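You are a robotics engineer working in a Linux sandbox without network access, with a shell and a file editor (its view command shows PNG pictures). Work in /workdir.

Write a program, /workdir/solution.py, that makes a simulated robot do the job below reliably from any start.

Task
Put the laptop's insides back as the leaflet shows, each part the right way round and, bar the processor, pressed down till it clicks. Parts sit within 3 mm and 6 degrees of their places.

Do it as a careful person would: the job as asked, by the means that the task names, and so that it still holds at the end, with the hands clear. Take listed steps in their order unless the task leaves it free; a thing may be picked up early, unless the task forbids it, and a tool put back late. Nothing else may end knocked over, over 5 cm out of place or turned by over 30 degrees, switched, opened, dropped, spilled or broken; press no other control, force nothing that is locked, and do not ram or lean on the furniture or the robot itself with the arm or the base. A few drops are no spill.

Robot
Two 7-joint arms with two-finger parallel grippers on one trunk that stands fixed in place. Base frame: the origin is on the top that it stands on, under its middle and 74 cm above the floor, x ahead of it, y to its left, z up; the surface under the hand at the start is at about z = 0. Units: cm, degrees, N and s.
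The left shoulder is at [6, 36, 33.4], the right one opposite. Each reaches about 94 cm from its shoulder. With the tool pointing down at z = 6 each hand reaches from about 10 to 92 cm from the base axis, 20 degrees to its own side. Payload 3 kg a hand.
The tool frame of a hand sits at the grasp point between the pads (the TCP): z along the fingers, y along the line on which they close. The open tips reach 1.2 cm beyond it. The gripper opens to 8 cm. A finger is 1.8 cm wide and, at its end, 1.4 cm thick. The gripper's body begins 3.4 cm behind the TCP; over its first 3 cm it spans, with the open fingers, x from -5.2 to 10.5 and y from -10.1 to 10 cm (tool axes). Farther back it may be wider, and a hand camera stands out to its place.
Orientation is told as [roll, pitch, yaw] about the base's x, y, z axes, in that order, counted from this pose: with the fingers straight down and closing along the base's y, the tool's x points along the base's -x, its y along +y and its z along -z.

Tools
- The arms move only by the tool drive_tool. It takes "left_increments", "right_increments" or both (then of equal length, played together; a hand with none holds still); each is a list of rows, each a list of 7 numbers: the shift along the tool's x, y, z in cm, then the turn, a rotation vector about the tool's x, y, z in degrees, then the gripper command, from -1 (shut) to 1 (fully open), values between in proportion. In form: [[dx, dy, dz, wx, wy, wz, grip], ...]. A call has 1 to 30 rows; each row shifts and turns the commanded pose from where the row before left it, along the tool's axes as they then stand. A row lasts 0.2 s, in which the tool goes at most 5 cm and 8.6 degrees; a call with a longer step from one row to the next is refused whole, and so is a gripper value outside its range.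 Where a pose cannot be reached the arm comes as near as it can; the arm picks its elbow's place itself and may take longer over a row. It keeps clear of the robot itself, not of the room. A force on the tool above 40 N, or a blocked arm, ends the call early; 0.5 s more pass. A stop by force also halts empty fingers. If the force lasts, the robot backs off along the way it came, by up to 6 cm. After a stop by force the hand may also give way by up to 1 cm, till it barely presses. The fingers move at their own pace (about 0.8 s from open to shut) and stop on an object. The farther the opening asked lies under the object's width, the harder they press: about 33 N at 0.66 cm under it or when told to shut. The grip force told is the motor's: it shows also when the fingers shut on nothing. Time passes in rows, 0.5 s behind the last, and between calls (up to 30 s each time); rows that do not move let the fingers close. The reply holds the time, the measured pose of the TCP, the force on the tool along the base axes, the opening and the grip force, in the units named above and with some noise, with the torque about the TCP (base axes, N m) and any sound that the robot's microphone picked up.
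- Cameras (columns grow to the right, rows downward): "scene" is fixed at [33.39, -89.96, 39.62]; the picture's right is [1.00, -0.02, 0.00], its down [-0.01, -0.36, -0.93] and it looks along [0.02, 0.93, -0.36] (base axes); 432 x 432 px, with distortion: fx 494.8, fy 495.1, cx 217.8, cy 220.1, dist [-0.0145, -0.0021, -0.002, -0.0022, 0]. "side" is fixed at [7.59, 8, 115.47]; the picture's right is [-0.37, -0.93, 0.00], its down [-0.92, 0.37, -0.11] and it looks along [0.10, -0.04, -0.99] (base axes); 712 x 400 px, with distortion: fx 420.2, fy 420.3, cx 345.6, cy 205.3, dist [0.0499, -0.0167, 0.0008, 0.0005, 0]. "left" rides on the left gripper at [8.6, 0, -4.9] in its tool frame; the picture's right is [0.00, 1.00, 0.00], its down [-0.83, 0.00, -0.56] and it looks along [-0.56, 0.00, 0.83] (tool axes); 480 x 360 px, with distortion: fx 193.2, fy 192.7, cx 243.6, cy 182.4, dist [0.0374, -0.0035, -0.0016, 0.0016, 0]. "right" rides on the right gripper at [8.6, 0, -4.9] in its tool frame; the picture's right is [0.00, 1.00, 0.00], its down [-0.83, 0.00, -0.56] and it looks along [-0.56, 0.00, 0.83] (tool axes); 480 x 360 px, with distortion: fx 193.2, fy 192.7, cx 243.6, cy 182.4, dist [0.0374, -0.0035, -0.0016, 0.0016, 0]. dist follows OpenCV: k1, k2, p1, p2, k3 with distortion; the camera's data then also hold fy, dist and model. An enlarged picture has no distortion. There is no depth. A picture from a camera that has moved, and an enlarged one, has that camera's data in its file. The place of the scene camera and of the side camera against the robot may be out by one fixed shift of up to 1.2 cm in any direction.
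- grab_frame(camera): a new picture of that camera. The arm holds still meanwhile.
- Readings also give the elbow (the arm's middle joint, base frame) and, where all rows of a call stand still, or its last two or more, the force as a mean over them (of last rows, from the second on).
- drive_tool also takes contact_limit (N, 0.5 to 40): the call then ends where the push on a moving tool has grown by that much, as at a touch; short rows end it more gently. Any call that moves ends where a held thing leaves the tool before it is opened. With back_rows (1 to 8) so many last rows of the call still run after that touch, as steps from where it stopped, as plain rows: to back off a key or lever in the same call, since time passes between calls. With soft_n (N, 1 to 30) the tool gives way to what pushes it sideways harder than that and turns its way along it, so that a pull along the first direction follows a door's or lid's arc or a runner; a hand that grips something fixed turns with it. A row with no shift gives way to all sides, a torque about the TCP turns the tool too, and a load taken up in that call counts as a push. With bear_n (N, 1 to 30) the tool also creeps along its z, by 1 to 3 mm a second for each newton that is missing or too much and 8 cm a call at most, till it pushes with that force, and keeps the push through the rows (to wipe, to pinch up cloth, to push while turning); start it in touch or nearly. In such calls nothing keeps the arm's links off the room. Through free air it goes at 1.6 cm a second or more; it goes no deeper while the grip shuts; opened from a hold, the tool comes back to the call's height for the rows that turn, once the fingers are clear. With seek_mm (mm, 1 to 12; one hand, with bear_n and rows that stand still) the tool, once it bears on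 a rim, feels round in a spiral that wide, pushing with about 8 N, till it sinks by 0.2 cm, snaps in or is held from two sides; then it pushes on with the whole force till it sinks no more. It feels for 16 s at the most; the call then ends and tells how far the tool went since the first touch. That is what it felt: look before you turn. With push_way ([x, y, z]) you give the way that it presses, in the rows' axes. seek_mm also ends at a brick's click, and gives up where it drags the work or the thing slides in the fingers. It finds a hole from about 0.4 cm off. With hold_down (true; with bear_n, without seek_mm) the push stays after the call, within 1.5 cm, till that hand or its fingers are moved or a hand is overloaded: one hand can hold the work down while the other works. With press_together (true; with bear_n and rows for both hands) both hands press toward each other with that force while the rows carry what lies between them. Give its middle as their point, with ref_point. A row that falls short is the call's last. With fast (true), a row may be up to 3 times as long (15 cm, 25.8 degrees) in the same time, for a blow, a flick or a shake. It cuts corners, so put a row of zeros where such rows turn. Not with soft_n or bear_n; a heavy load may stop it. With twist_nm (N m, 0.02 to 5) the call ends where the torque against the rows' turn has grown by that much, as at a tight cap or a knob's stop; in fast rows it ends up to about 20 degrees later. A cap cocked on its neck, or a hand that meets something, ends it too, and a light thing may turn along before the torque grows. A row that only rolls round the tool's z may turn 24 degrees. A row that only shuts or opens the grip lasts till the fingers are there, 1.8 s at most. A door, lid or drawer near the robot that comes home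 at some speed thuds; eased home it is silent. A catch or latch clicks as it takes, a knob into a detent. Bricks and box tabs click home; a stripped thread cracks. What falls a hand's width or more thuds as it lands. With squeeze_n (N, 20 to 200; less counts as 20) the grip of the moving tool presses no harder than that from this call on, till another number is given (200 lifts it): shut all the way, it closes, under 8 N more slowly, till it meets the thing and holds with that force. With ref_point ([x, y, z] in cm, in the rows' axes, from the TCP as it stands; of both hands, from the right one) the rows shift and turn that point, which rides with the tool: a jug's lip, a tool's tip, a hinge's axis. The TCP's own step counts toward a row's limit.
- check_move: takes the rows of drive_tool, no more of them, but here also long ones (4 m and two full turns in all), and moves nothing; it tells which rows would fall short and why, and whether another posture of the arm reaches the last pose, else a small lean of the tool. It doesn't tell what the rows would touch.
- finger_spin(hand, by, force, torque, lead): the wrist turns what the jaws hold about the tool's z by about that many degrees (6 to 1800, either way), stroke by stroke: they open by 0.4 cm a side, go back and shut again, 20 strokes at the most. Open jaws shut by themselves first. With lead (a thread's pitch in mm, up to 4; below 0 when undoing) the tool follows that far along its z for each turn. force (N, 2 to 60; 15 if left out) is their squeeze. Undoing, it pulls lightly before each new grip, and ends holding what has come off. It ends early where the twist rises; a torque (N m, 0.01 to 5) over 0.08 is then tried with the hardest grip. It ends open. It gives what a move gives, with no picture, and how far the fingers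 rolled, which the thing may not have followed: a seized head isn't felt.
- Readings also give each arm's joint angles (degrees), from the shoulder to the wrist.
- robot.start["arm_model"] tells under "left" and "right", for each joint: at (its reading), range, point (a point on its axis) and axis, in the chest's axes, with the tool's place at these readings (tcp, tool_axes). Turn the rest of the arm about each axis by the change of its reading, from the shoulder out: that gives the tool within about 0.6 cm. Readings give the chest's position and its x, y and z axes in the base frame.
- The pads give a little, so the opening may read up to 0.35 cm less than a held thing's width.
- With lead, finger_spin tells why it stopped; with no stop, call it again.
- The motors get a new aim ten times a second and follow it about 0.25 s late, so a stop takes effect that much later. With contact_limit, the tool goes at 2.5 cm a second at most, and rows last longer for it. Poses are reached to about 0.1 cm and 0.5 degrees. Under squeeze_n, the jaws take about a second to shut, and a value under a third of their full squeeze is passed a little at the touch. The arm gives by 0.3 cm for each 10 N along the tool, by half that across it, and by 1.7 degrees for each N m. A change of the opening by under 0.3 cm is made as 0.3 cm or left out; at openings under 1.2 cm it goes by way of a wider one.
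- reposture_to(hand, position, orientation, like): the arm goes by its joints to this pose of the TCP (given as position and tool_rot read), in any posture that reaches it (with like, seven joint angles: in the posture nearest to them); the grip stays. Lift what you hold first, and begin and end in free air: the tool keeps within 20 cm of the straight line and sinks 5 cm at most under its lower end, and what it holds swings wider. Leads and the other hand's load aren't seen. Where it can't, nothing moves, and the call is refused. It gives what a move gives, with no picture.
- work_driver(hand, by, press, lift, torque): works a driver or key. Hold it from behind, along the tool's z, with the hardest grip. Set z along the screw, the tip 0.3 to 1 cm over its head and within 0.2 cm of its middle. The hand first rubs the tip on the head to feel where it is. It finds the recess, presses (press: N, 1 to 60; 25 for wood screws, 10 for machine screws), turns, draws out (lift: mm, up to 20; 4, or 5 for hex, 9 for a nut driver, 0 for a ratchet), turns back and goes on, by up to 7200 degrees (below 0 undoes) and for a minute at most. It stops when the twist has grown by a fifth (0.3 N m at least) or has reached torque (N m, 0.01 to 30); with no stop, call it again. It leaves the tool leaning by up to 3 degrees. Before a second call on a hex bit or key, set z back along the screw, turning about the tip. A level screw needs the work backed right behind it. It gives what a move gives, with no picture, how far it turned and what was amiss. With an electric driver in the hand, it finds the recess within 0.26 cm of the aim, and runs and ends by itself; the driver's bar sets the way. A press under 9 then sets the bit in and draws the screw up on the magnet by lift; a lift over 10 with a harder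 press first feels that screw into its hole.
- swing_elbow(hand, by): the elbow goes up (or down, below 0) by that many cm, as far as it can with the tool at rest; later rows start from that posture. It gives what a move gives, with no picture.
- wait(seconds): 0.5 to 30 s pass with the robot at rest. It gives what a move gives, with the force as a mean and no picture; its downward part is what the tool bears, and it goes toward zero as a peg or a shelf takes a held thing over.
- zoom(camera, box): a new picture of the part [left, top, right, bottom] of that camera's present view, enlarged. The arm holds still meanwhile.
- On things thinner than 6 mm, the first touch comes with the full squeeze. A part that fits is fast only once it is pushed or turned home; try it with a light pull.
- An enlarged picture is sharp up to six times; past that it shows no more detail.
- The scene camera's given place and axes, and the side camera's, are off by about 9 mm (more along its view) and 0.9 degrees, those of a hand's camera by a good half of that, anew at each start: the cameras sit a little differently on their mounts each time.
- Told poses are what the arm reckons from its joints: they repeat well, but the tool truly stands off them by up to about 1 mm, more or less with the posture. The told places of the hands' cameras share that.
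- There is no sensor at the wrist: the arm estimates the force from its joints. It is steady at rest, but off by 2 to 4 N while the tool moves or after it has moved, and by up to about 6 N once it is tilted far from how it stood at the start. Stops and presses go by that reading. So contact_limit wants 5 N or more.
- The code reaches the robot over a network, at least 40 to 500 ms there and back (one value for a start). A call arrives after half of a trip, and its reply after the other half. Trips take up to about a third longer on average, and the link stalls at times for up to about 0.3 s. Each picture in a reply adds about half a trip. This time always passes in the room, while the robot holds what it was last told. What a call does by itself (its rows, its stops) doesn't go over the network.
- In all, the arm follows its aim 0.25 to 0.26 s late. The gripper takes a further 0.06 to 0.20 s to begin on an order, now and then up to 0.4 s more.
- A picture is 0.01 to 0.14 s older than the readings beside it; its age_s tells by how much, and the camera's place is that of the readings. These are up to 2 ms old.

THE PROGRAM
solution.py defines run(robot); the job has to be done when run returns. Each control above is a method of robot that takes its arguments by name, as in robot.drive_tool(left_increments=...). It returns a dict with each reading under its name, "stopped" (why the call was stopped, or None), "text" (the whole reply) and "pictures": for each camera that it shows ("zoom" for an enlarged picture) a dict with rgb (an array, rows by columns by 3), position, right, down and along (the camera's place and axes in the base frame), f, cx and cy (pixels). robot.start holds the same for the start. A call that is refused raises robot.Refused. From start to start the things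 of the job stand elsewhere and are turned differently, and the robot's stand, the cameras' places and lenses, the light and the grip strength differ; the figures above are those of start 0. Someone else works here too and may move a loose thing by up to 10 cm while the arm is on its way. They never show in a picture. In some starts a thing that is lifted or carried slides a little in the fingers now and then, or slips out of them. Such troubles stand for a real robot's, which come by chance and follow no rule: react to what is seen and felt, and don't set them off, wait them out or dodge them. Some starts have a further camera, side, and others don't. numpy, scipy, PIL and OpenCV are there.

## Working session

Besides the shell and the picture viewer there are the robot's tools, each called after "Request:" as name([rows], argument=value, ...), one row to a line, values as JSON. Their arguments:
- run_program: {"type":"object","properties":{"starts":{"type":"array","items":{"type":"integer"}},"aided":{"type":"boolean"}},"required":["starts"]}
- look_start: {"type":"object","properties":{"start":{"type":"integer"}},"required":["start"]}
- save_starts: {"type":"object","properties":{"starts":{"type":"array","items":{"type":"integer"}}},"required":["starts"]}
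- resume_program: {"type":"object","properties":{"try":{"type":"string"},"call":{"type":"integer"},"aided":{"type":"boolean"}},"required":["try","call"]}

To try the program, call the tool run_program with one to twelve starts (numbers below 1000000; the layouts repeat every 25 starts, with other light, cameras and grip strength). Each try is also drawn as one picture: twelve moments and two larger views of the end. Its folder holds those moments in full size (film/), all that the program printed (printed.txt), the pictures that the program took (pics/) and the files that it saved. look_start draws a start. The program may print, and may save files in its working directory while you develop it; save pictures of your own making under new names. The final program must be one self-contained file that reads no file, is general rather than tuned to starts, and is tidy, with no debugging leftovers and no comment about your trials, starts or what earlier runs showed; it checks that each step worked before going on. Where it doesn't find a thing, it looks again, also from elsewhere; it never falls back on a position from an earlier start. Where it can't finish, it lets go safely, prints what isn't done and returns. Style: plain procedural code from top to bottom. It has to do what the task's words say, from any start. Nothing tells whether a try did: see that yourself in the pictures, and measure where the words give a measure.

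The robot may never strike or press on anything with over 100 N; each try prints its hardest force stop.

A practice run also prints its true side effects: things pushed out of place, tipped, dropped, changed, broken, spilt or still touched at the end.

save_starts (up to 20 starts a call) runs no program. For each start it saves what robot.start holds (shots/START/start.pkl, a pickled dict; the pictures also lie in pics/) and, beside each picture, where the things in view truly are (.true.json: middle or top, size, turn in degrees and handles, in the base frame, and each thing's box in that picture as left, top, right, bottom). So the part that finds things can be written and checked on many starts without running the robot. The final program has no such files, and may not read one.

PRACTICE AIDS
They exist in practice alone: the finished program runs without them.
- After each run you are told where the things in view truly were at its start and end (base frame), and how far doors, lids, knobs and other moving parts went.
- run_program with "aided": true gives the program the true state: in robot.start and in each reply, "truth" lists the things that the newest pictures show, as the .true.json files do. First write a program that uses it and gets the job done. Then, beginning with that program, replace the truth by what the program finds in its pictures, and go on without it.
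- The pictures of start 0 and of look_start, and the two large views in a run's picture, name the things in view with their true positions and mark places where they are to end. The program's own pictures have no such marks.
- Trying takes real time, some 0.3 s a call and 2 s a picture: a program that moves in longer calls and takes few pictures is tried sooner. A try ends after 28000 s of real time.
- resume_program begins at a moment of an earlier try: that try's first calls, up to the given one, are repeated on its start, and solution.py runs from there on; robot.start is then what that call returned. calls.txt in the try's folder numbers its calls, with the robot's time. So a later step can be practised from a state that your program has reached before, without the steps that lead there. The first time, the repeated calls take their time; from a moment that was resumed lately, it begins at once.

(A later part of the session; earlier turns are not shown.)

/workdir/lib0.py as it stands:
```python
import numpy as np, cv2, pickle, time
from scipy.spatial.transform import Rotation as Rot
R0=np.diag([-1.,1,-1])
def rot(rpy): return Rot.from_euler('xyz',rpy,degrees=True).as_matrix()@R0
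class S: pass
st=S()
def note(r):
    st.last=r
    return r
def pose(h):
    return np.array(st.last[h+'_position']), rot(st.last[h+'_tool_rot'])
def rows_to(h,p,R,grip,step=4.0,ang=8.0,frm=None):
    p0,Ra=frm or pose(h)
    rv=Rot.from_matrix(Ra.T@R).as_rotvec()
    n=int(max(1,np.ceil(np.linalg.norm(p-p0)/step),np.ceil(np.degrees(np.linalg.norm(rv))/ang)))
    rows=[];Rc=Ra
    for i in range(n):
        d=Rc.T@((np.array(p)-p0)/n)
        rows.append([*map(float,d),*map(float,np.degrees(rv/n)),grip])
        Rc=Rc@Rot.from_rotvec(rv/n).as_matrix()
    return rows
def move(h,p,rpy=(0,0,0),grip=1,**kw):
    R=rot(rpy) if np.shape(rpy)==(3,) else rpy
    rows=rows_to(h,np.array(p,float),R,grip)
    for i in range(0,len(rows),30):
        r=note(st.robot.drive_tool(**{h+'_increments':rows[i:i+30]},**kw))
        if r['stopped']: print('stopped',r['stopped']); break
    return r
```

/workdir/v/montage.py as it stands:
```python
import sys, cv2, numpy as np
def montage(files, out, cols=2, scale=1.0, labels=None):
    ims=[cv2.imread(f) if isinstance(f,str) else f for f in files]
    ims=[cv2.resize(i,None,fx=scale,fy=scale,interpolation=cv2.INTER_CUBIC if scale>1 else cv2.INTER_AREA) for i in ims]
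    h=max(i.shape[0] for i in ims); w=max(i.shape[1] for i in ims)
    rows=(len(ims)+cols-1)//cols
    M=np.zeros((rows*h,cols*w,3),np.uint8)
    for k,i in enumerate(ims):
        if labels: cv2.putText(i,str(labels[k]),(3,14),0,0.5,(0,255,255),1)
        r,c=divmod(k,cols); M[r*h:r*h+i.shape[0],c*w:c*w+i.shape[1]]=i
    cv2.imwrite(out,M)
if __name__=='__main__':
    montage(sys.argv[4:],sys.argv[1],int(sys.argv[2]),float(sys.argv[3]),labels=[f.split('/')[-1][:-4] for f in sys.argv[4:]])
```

View /workdir/runs/004_start0/film.png

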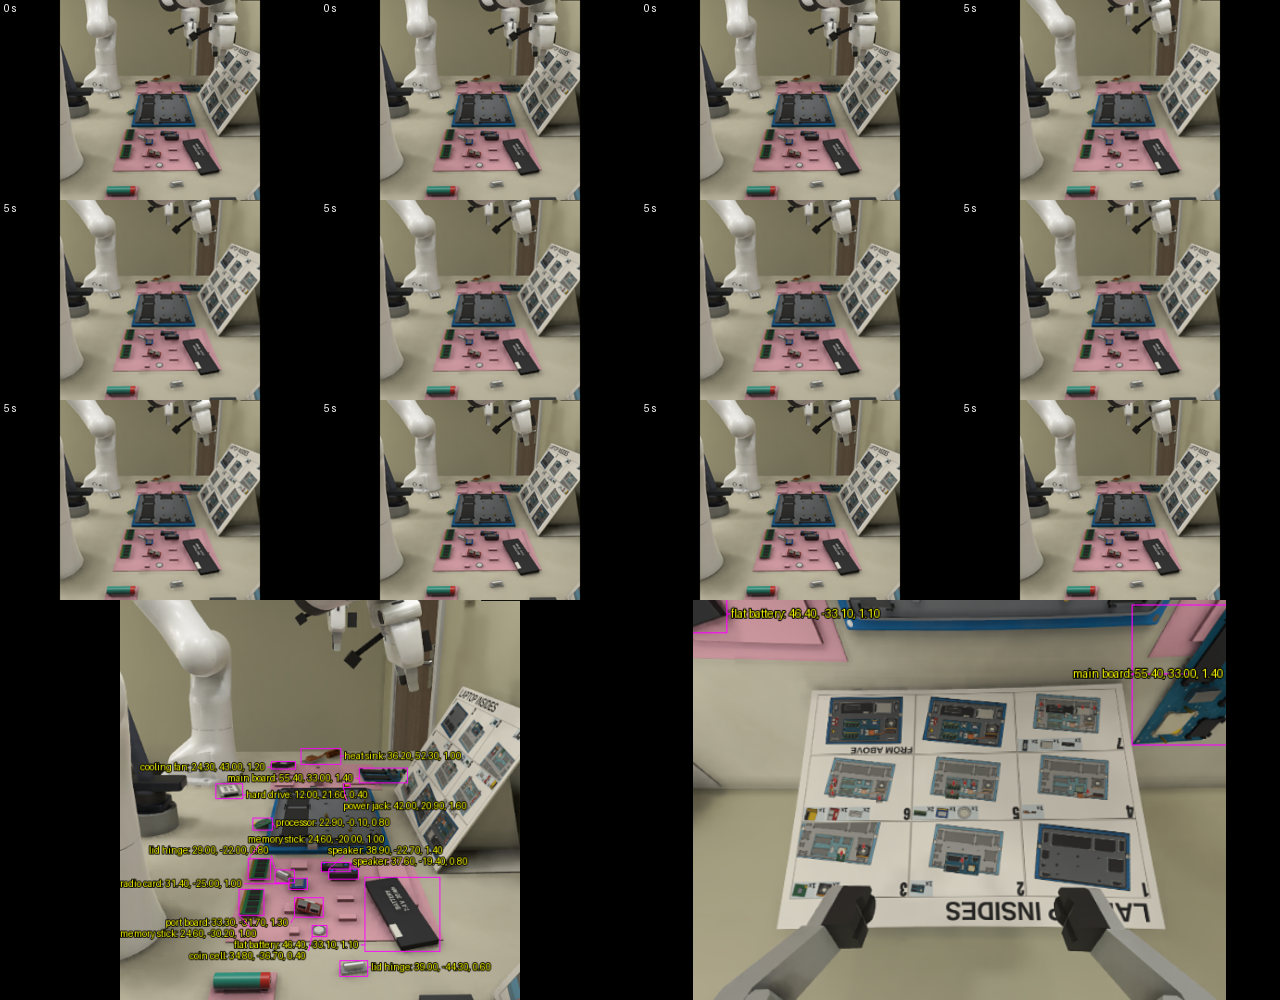

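View /workdir/v/m1.png

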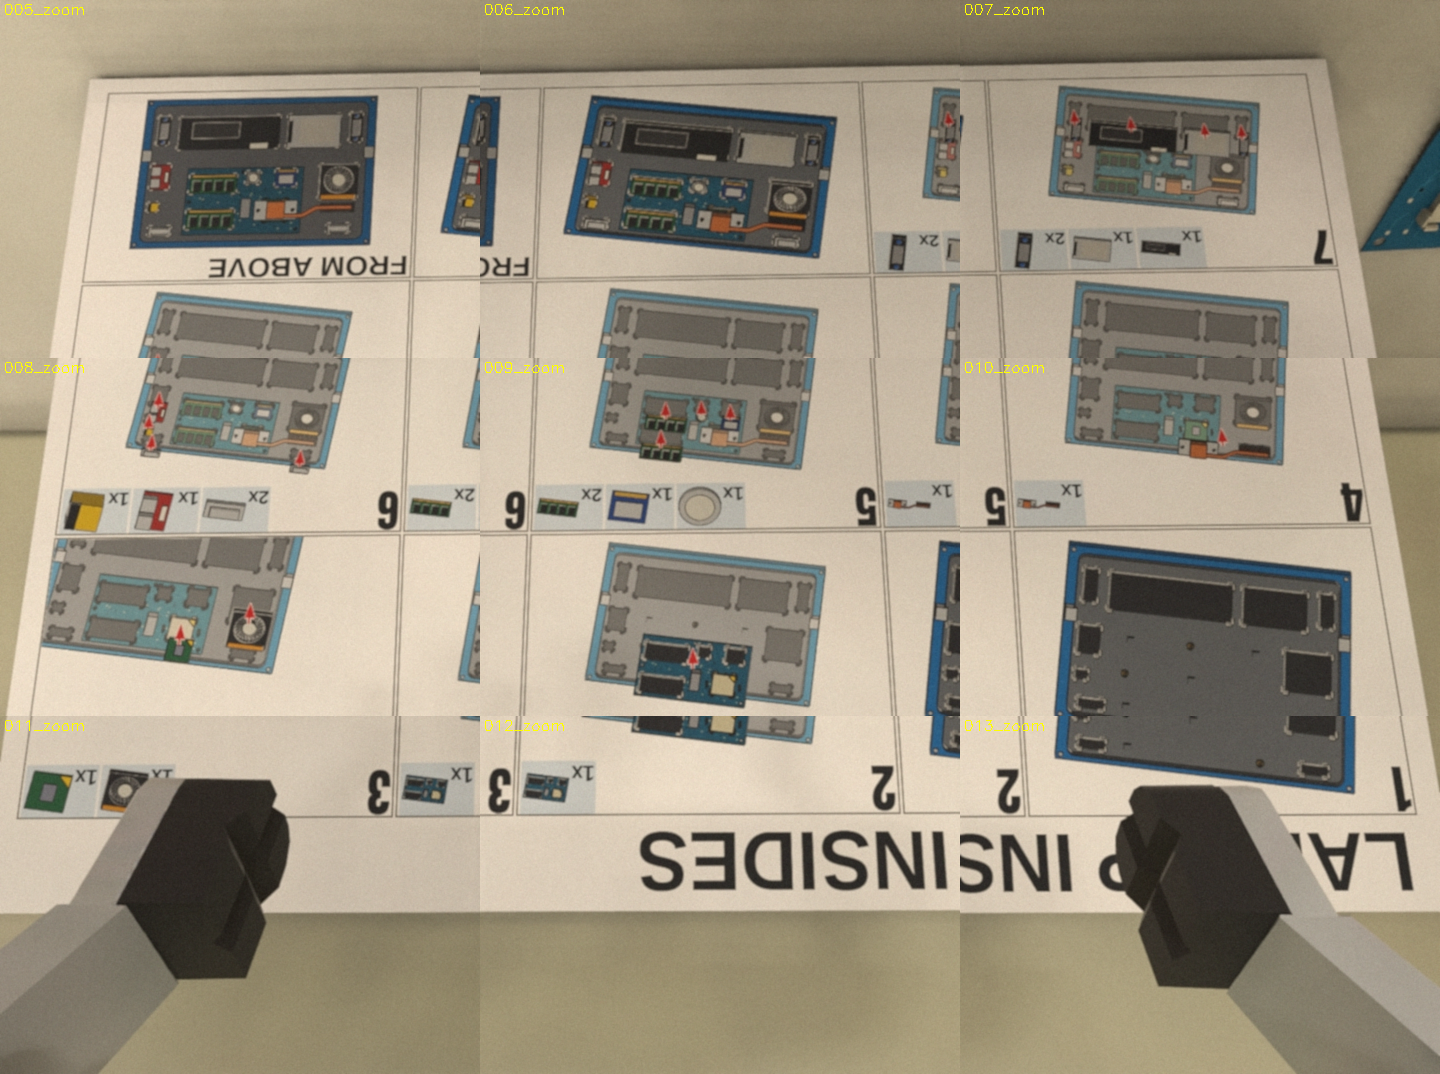

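```bash
cd /workdir; cat >> lib0.py <<'E'
CAM=np.array([8.6,0,-4.9])
def cam_pose(c,yaw=0,pitch=34):
    R=rot((0,pitch,yaw)); return np.array(c,float)-R@CAM,R
def proj(pic,P):
    d=np.atleast_2d(P)-np.array(pic['position'])
    x=d@np.array(pic['right']);y=d@np.array(pic['down']);z=d@np.array(pic['along'])
    return np.c_[pic['cx']+pic['f']*x/z,pic['cy']+pic['f']*y/z]
def zoom_at(h,P,w,base=None):
    p,R=pose(h)
    pic=dict(position=p+R@CAM,right=R@[0,1,0],down=R@[-.83,0,-.56],along=R@[-.56,0,.83],f=193.2,cx=243.6,cy=182.4)
    u,v=proj(pic,P)[0]
    u=np.clip(u,w/2,480-w/2);v=np.clip(v,w*3/8,360-w*3/8)
    return st.robot.zoom(camera=h,box=[int(u-w/2),int(v-w*3/8),int(u+w/2),int(v+w*3/8)])['pictures']['zoom']
E
cat > ex1.py <<'E'
def run(robot):
    st.robot=robot; note(robot.start)
    out={}
    r=move('left',[40,45,35])
    r=move('right',[45,0,35])
    for name,y in (('above',-9),('final',2),('s7',12)):
        r=move('right',[51,y,12],(0,-8,0))
        out[name+'_g']=robot.grab_frame(camera='right')['pictures']['right']
        for k,(a,b) in enumerate([(195,110),(195,150)]):
            out[name+str(k)]=robot.zoom(camera='right',box=[a,b,a+100,b+75])['pictures']['zoom']
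    r=move('right',[42,0,22])
    r=move('right',*cam_pose([38,2,30]))
    out['case']=robot.grab_frame(camera='right')['pictures']['right']
    for x in (43,33):
        for y in (-9,2,13):
            r=move('right',*cam_pose([x,y,20]))
            out[f'case{x}_{y}']=zoom_at('right',[x,y,1],160)
    pickle.dump(out,open('ex1.pkl','wb'))
E
cat lib0.py ex1.py > solution.py
```

```text
(no output)
```

Request:
run_program(starts=[9])

```text
start 9: the program ran to its end; ended at 28 s after 29 calls; force stops 0; side effects: none; picture: runs/005_start9/film.png
truly, at the start (base frame, cm): processor middle [41.8, 11.4, 1.1], turned -125.0 degrees; main board middle [45.9, 33.5, 1.7], turned -90.0 degrees; cooling fan middle [21.8, 34.6, 1.1], turned 158.0 degrees; hard drive middle [44.1, 52.3, 0.4], turned -131.0 degrees; flat battery middle [51.2, -36.0, 0.7], turned -118.0 degrees; speaker middle [40.0, -18.9, 1.1], turned -90.0 degrees; speaker middle [38.9, -22.7, 1.4], turned -90.0 degrees; lid hinge middle [41.0, -46.2, 0.6], turned -173.0 degrees; lid hinge middle [34.5, -15.0, 0.8], turned -92.0 degrees; power jack middle [31.1, 51.0, 0.6], turned -22.0 degrees; port board middle [36.2, -30.1, 1.0], turned -75.0 degrees; memory stick middle [24.6, -20.0, 1.0], turned -90.0 degrees; memory stick middle [24.6, -30.2, 1.0], turned -90.0 degrees; radio card middle [31.4, -25.0, 1.0], turned -90.0 degrees; coin cell middle [27.7, -37.1, 0.4], turned -108.0 degrees; heat sink middle [26.4, 14.0, 1.3], turned -11.0 degrees
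truly, at the end (base frame, cm): processor middle [41.8, 11.4, 1.1], turned -125.0 degrees; main board middle [45.9, 33.5, 1.7], turned -90.0 degrees; cooling fan middle [21.8, 34.6, 1.1], turned 158.0 degrees; hard drive middle [44.1, 52.3, 0.4], turned -131.0 degrees; flat battery middle [51.2, -36.0, 0.7], turned -118.0 degrees; speaker middle [40.0, -18.9, 1.1], turned -90.0 degrees; speaker middle [38.9, -22.7, 1.4], turned -90.0 degrees; lid hinge middle [41.0, -46.2, 0.6], turned -173.0 degrees; lid hinge middle [34.5, -15.0, 0.8], turned -92.0 degrees; power jack middle [31.1, 51.0, 0.6], turned -22.0 degrees; port board middle [36.2, -30.1, 1.0], turned -75.0 degrees; memory stick middle [24.6, -20.0, 1.0], turned -90.0 degrees; memory stick middle [24.6, -30.2, 1.0], turned -90.0 degrees; radio card middle [31.4, -25.0, 1.0], turned -90.0 degrees; coin cell middle [27.7, -37.1, 0.4], turned -108.0 degrees; heat sink middle [26.4, 14.0, 1.3], turned -11.0 degrees
```

```bash
cd /workdir; cat > v/pk.py <<'E'
import sys,pickle,cv2,numpy as np
sys.path.insert(0,'/workdir/v')
from montage import montage
def show(pk,keys,out,cols=3,scale=1,flip=True):
    d=pickle.load(open(pk,'rb')) if isinstance(pk,str) else pk
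    if keys is None: keys=list(d)
    ims=[np.ascontiguousarray(d[k]['rgb'][::-1,::-1,::-1] if flip else d[k]['rgb'][:,:,::-1]) for k in keys]
    montage(ims,out,cols,scale,labels=keys)
E
python3 -c "
import sys; sys.path.insert(0,'v')
from pk import *
show('runs/005_start9/ex1.pkl',['above_g','above0','above1','final_g','final0','final1'],'v/m1.png')
show('runs/005_start9/ex1.pkl',['case43_13','case43_2','case43_-9','case33_13','case33_2','case33_-9'],'v/m2.png',3,1.2)
"
```

```text
(no output)
```

View /workdir/v/m1.png

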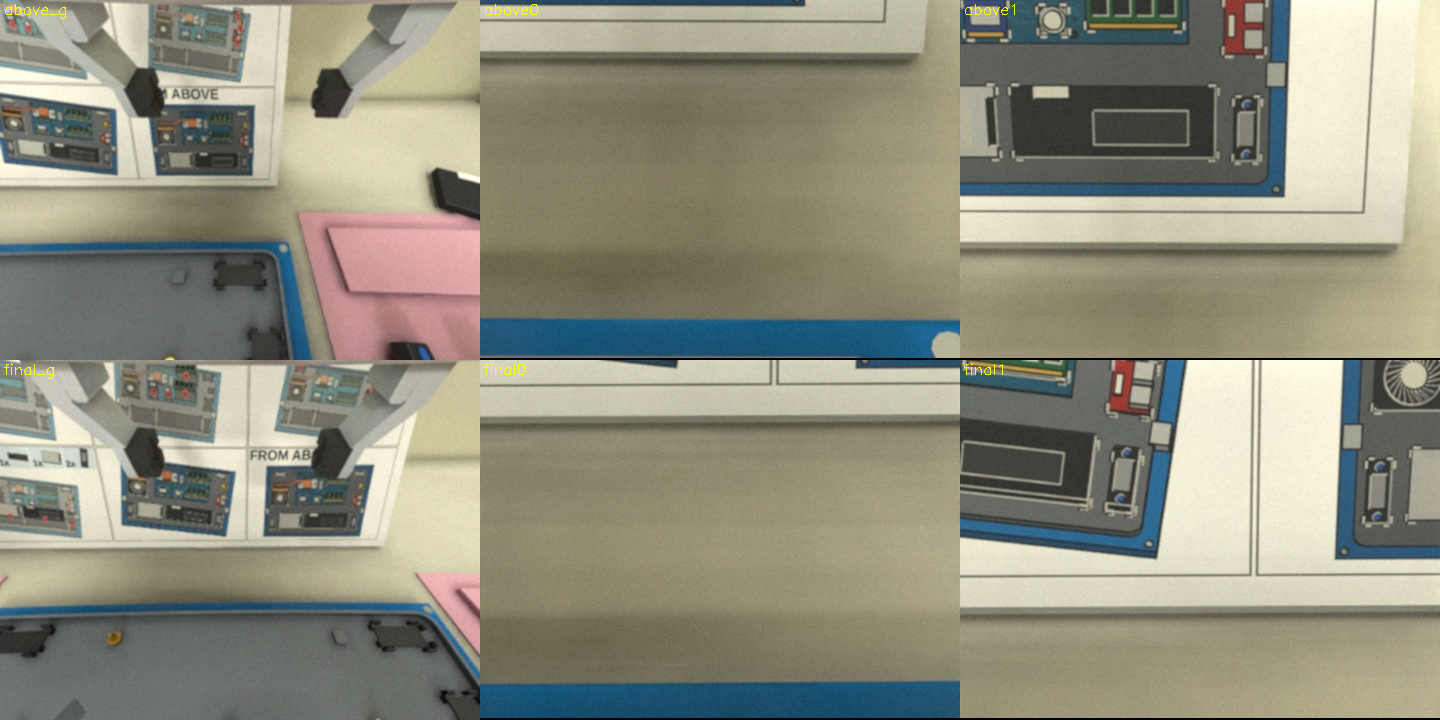

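View /workdir/v/m2.png

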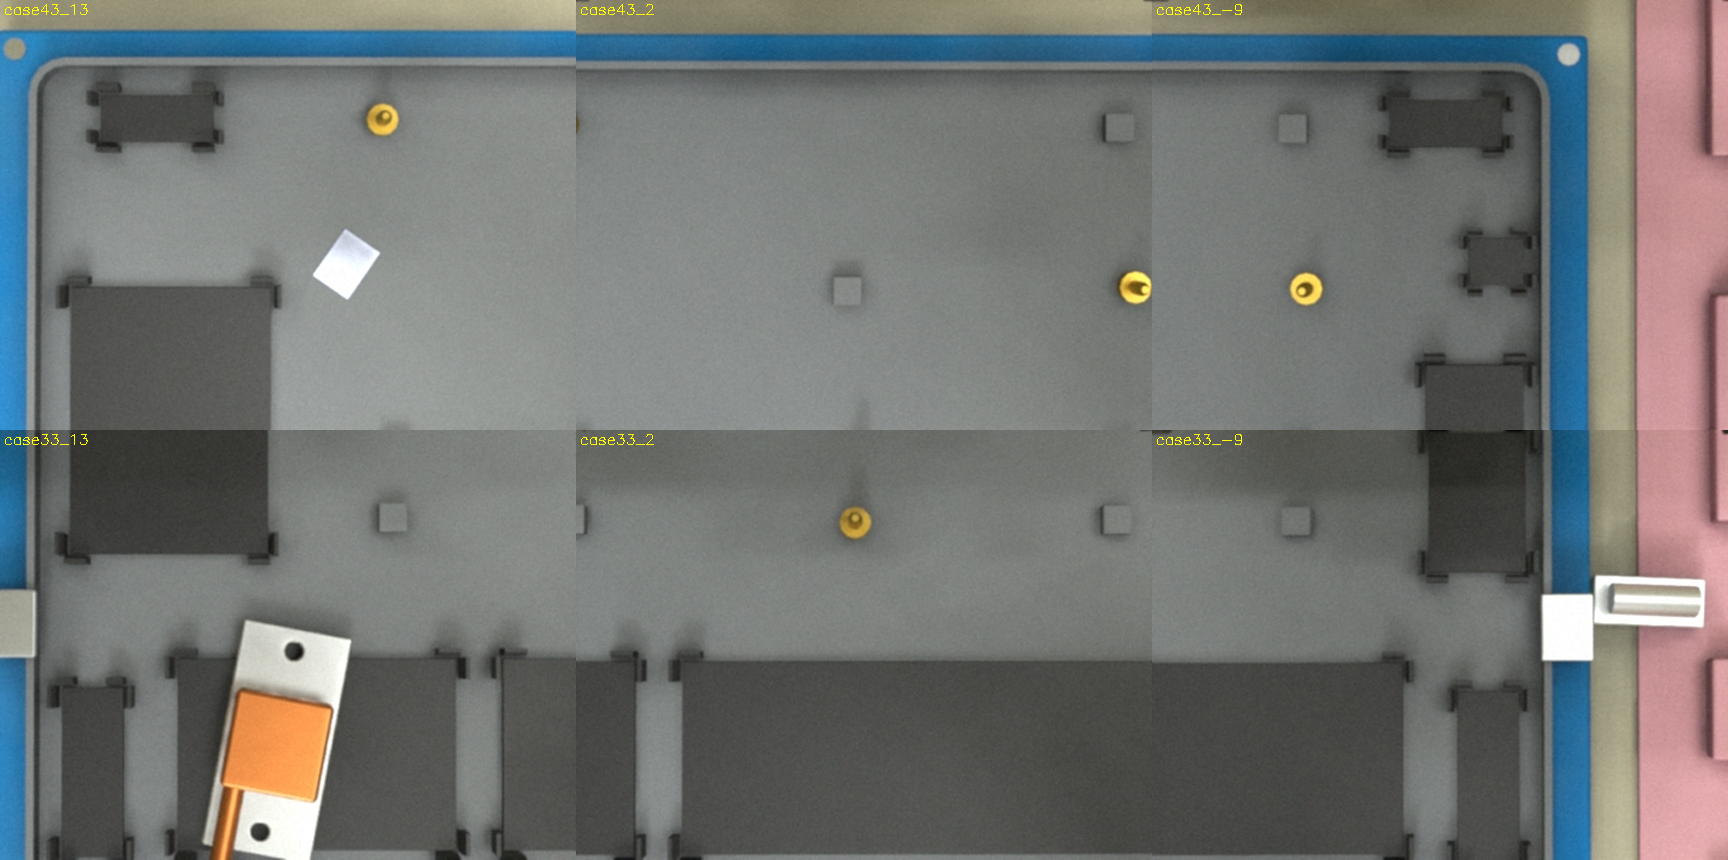

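```bash
cd /workdir; cat > ex1.py <<'E'
def run(robot):
    st.robot=robot; note(robot.start)
    out={}
    T=robot.start['truth']
    r=move('left',[40,45,35])
    r=move('right',[45,0,35])
    r=move('right',[48,-6,16],(0,-8,0))
    out['leaf']=zoom_at('right',[58,-8,4.5],110)
    out['leaf2']=zoom_at('right',[58,2,4.5],110)
    r=move('right',[40,-25,25])
    for h in ('right','left'):
        for i,t in enumerate(T):
            c=np.array(t['centre'])
            if (c[1]>0)!=(h=='left'): continue
            s=max(t['size'])
            H=14 if s<10 else 20
            w=max(80,int(193*(s*1.5+1)/(H-1)))
            p,R=cam_pose([c[0],c[1],H])
            move(h,p+[0,0,3],R); move(h,p,R)
            out[f"{t['name']}{i}_top"]=zoom_at(h,c,w)
            for yaw in ((0,-60,90,180) if h=='right' else (0,60,-90,-180)):
                R=rot((0,0,yaw)); zc=10.5 if s<10 else 14
                cc=c*[1,1,0]+R@[zc*0.95,0,0]+[0,0,zc]
                p=cc-R@CAM
                if abs(yaw)==180: move(h,p+[0,0,2],(0,0,yaw*0.99))
                else: move(h,p+[0,0,2],R)
                move(h,p,R)
                out[f"{t['name']}{i}_{yaw}"]=zoom_at(h,c,w)
            p,_=pose(h); move(h,p+[0,0,5],(0,0,90 if h=='right' else -90))
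            p,_=pose(h); move(h,p,(0,0,0))
            print(t['name'],st.last[h+'_joint angles'])
        if h=='right': move(h,[40,-35,30])
    pickle.dump(out,open('ex1.pkl','wb'))
E
cat lib0.py ex1.py > solution.py
```

```text
(no output)
```

Request:
run_program(starts=[9], aided=true)

```text
start 9: the program ran to its end; ended at 427 s after 279 calls; force stops 0; side effects: none; picture: runs/006_start9/film.png
truly, at the start (base frame, cm): processor middle [41.8, 11.4, 1.1], turned -125.0 degrees; main board middle [45.9, 33.5, 1.7], turned -90.0 degrees; cooling fan middle [21.8, 34.6, 1.1], turned 158.0 degrees; hard drive middle [44.1, 52.3, 0.4], turned -131.0 degrees; flat battery middle [51.2, -36.0, 0.7], turned -118.0 degrees; speaker middle [40.0, -18.9, 1.1], turned -90.0 degrees; speaker middle [38.9, -22.7, 1.4], turned -90.0 degrees; lid hinge middle [41.0, -46.2, 0.6], turned -173.0 degrees; lid hinge middle [34.5, -15.0, 0.8], turned -92.0 degrees; power jack middle [31.1, 51.0, 0.6], turned -22.0 degrees; port board middle [36.2, -30.1, 1.0], turned -75.0 degrees; memory stick middle [24.6, -20.0, 1.0], turned -90.0 degrees; memory stick middle [24.6, -30.2, 1.0], turned -90.0 degrees; radio card middle [31.4, -25.0, 1.0], turned -90.0 degrees; coin cell middle [27.7, -37.1, 0.4], turned -108.0 degrees; heat sink middle [26.4, 14.0, 1.3], turned -11.0 degrees
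truly, at the end (base frame, cm): processor middle [41.8, 11.4, 1.1], turned -125.0 degrees; main board middle [45.9, 33.5, 1.7], turned -90.0 degrees; cooling fan middle [21.8, 34.6, 1.1], turned 158.0 degrees; hard drive middle [44.1, 52.3, 0.4], turned -131.0 degrees; flat battery middle [51.2, -36.0, 0.7], turned -118.0 degrees; speaker middle [40.0, -18.9, 1.1], turned -90.0 degrees; speaker middle [38.9, -22.7, 1.4], turned -90.0 degrees; lid hinge middle [41.0, -46.2, 0.6], turned -173.0 degrees; lid hinge middle [34.5, -15.0, 0.8], turned -92.0 degrees; power jack middle [31.1, 51.0, 0.6], turned -22.0 degrees; port board middle [36.2, -30.1, 1.0], turned -75.0 degrees; memory stick middle [24.6, -20.0, 1.0], turned -90.0 degrees; memory stick middle [24.6, -30.2, 1.0], turned -90.0 degrees; radio card middle [31.4, -25.0, 1.0], turned -90.0 degrees; coin cell middle [27.7, -37.1, 0.4], turned -108.0 degrees; heat sink middle [26.4, 14.0, 1.3], turned -11.0 degrees
flat battery [7.1, 10.3, -6.9, 137.8, 2.1, 32.1, -1.9]
speaker [4.6, 2.8, 20.6, 157.6, -3.0, 19.6, 28.1]
speaker [-27.7, -1.1, 49.4, 162.1, 2.3, 18.7, 19.2]
lid hinge [-81.7, 1.4, 65.2, 160.3, -4.6, 19.2, -12.2]
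lid hinge [-73.5, 3.1, 106.3, 162.3, -9.4, 18.8, 41.9]
port board [-129.8, 8.7, 134.3, 169.5, -19.9, 17.8, 23.7]
memory stick [-18.7, -72.5, 91.9, 173.7, 90.0, 72.3, -12.2]
memory stick [-42.4, -69.9, 100.1, 173.7, 86.8, 76.1, -76.2]
radio card [-40.7, -72.8, 87.1, 168.5, 83.7, 73.6, -29.1]
coin cell [-62.2, -58.2, 99.0, 173.7, 85.3, 60.2, -84.9]
processor [8.4, 9.6, 23.5, 148.1, -10.2, 23.0, 41.1]
main board [-19.1, 3.8, 21.8, 147.5, -2.9, 29.1, 5.4]
cooling fan [-60.4, -53.8, 99.7, 173.7, 77.1, 65.7, -50.2]
hard drive [-116.2, -30.7, 100.8, 147.7, 53.1, 38.8, -60.1]
power jack [-94.4, -30.9, 82.8, 167.7, 64.1, 34.4, -72.3]
heat sink [-29.1, -63.4, 84.6, 161.2, 76.2, 66.8, -8.7]
```

```bash
cd /workdir; python3 -c "
import sys; sys.path.insert(0,'v')
from pk import *
d=pickle.load(open('runs/006_start9/ex1.pkl','rb'))
print(list(d))
show(d,['leaf','leaf2'],'v/m1.png',2,1.9)
show(d,[k for k in d if k.startswith('main')],'v/m2.png',3,1.25)
"
```

```text
['leaf', 'leaf2', 'flat battery4_top', 'flat battery4_0', 'flat battery4_-60', 'flat battery4_90', 'flat battery4_180', 'speaker5_top', 'speaker5_0', 'speaker5_-60', 'speaker5_90', 'speaker5_180', 'speaker6_top', 'speaker6_0', 'speaker6_-60', 'speaker6_90', 'speaker6_180', 'lid hinge7_top', 'lid hinge7_0', 'lid hinge7_-60', 'lid hinge7_90', 'lid hinge7_180', 'lid hinge8_top', 'lid hinge8_0', 'lid hinge8_-60', 'lid hinge8_90', 'lid hinge8_180', 'port board10_top', 'port board10_0', 'port board10_-60', 'port board10_90', 'port board10_180', 'memory stick11_top', 'memory stick11_0', 'memory stick11_-60', 'memory stick11_90', 'memory stick11_180', 'memory stick12_top', 'memory stick12_0', 'memory stick12_-60', 'memory stick12_90', 'memory stick12_180', 'radio card13_top', 'radio card13_0', 'radio card13_-60', 'radio card13_90',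 'radio card13_180', 'coin cell14_top', 'coin cell14_0', 'coin cell14_-60', 'coin cell14_90', 'coin cell14_180', 'processor0_top', 'processor0_0', 'processor0_60', 'processor0_-90', 'processor0_-180', 'main board1_top', 'main board1_0', 'main board1_60', 'main board1_-90', 'main board1_-180', 'cooling fan2_top', 'cooling fan2_0', 'cooling fan2_60', 'cooling fan2_-90', 'cooling fan2_-180', 'hard drive3_top', 'hard drive3_0', 'hard drive3_60', 'hard drive3_-90', 'hard drive3_-180', 'power jack9_top', 'power jack9_0', 'power jack9_60', 'power jack9_-90', 'power jack9_-180', 'heat sink15_top', 'heat sink15_0', 'heat sink15_60', 'heat sink15_-90', 'heat sink15_-180']
```

View /workdir/v/m1.png

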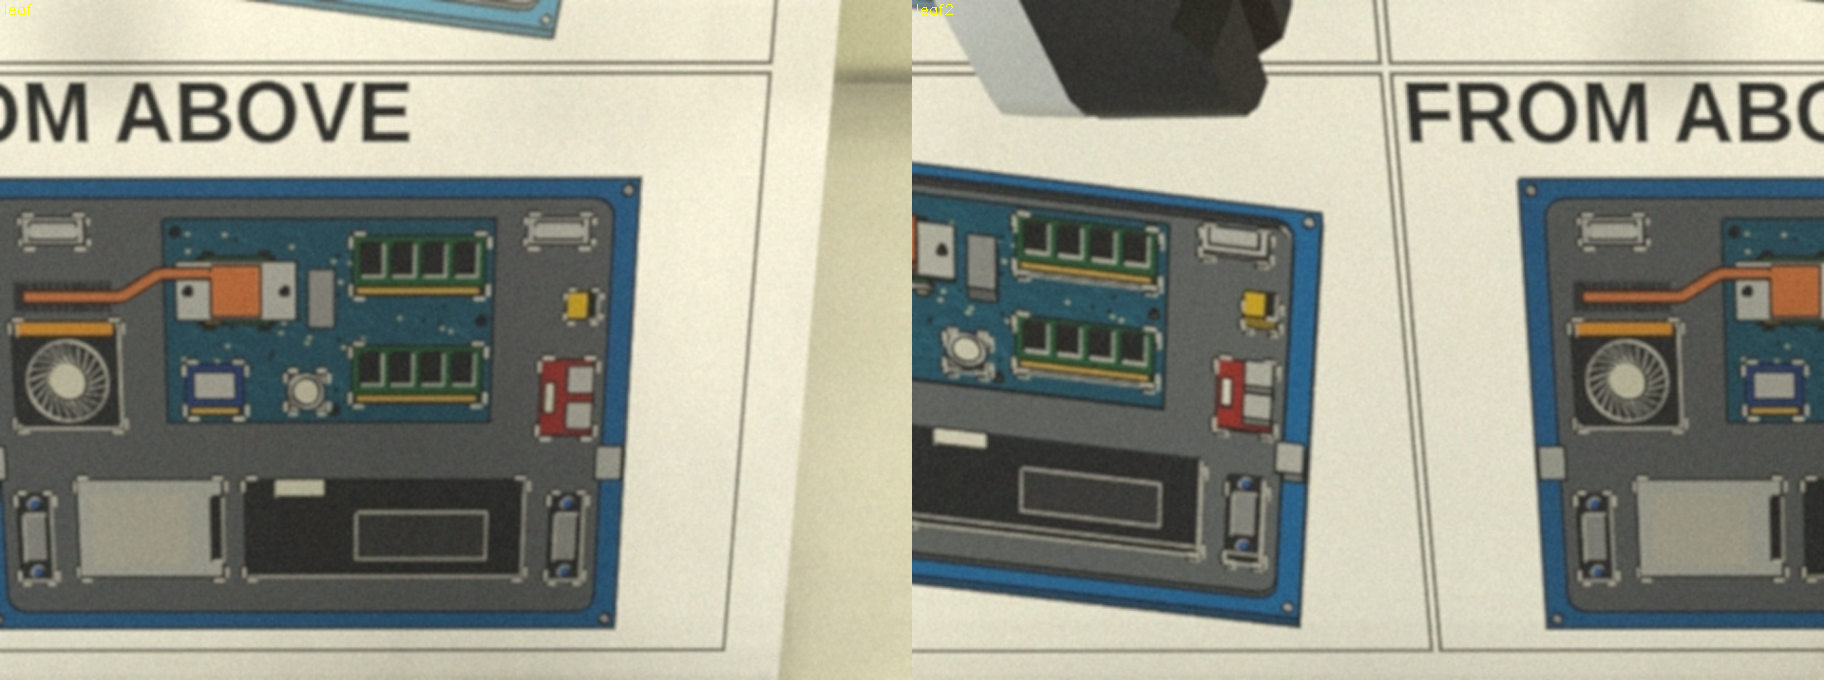

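View /workdir/v/m2.png

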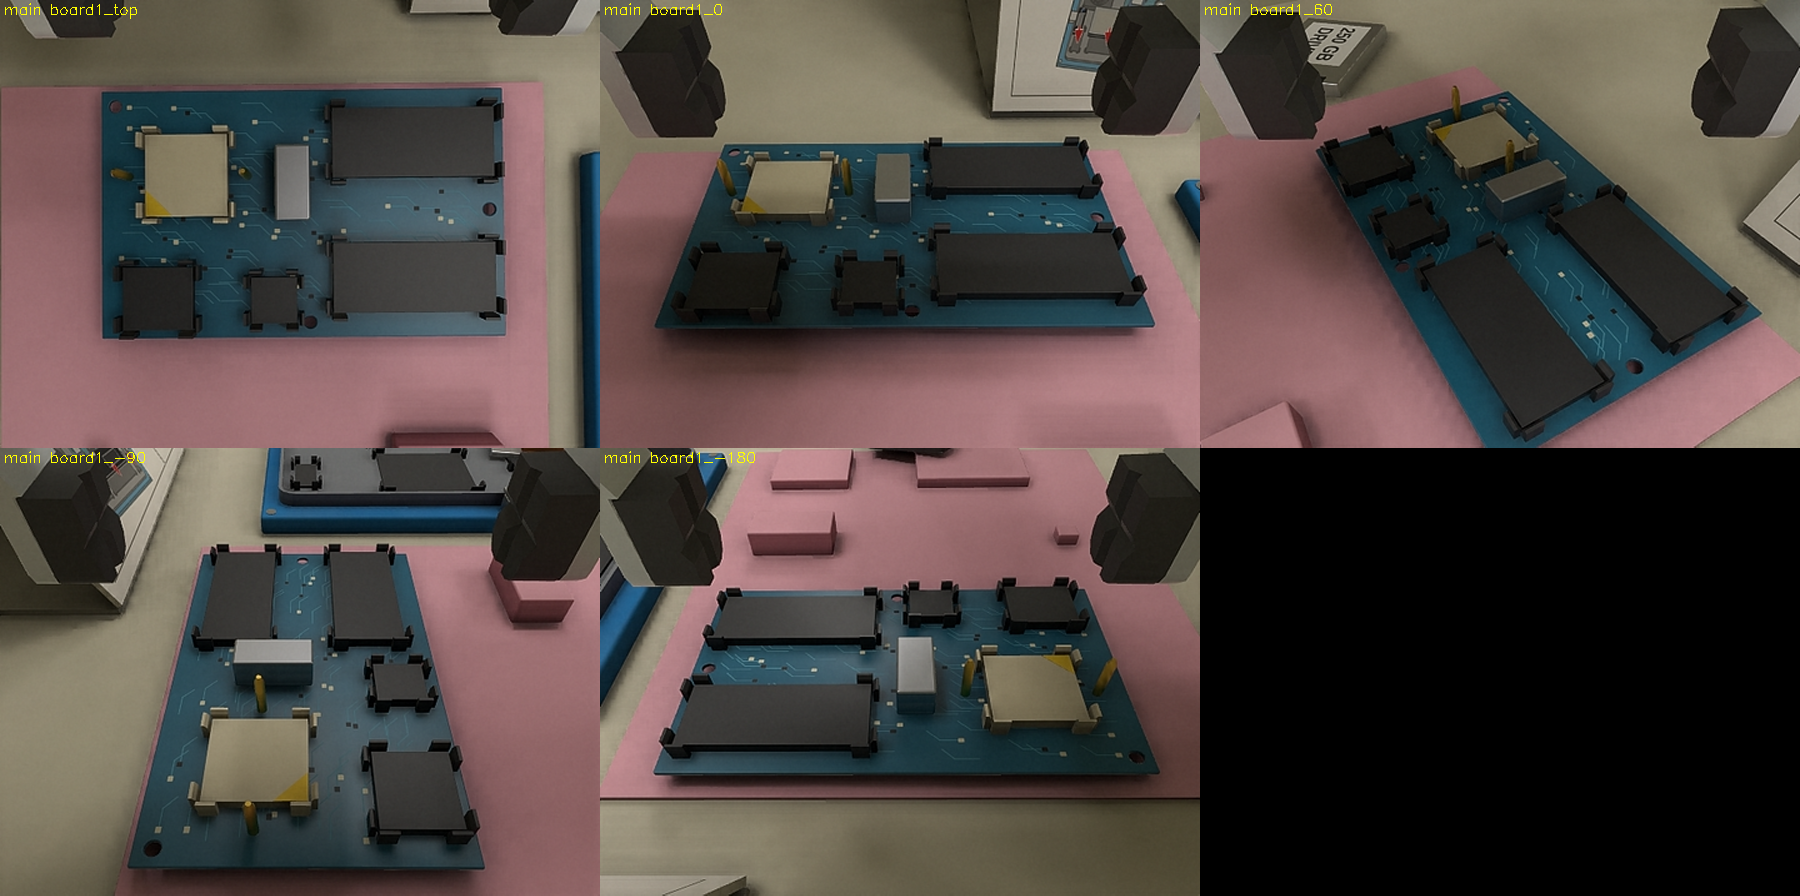

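```bash
cd /workdir; python3 -c "
import sys; sys.path.insert(0,'v')
from pk import *
d=pickle.load(open('runs/006_start9/ex1.pkl','rb'))
show(d,[k for k in d if k.startswith(('heat','cool','hard','power','proc'))],'v/m1.png',5,0.8)
show(d,[k for k in d if k.startswith(('flat','speaker6','lid hinge7','port','memory stick11','radio','coin'))],'v/m2.png',5,0.75)
"
```

```text
(no output)
```

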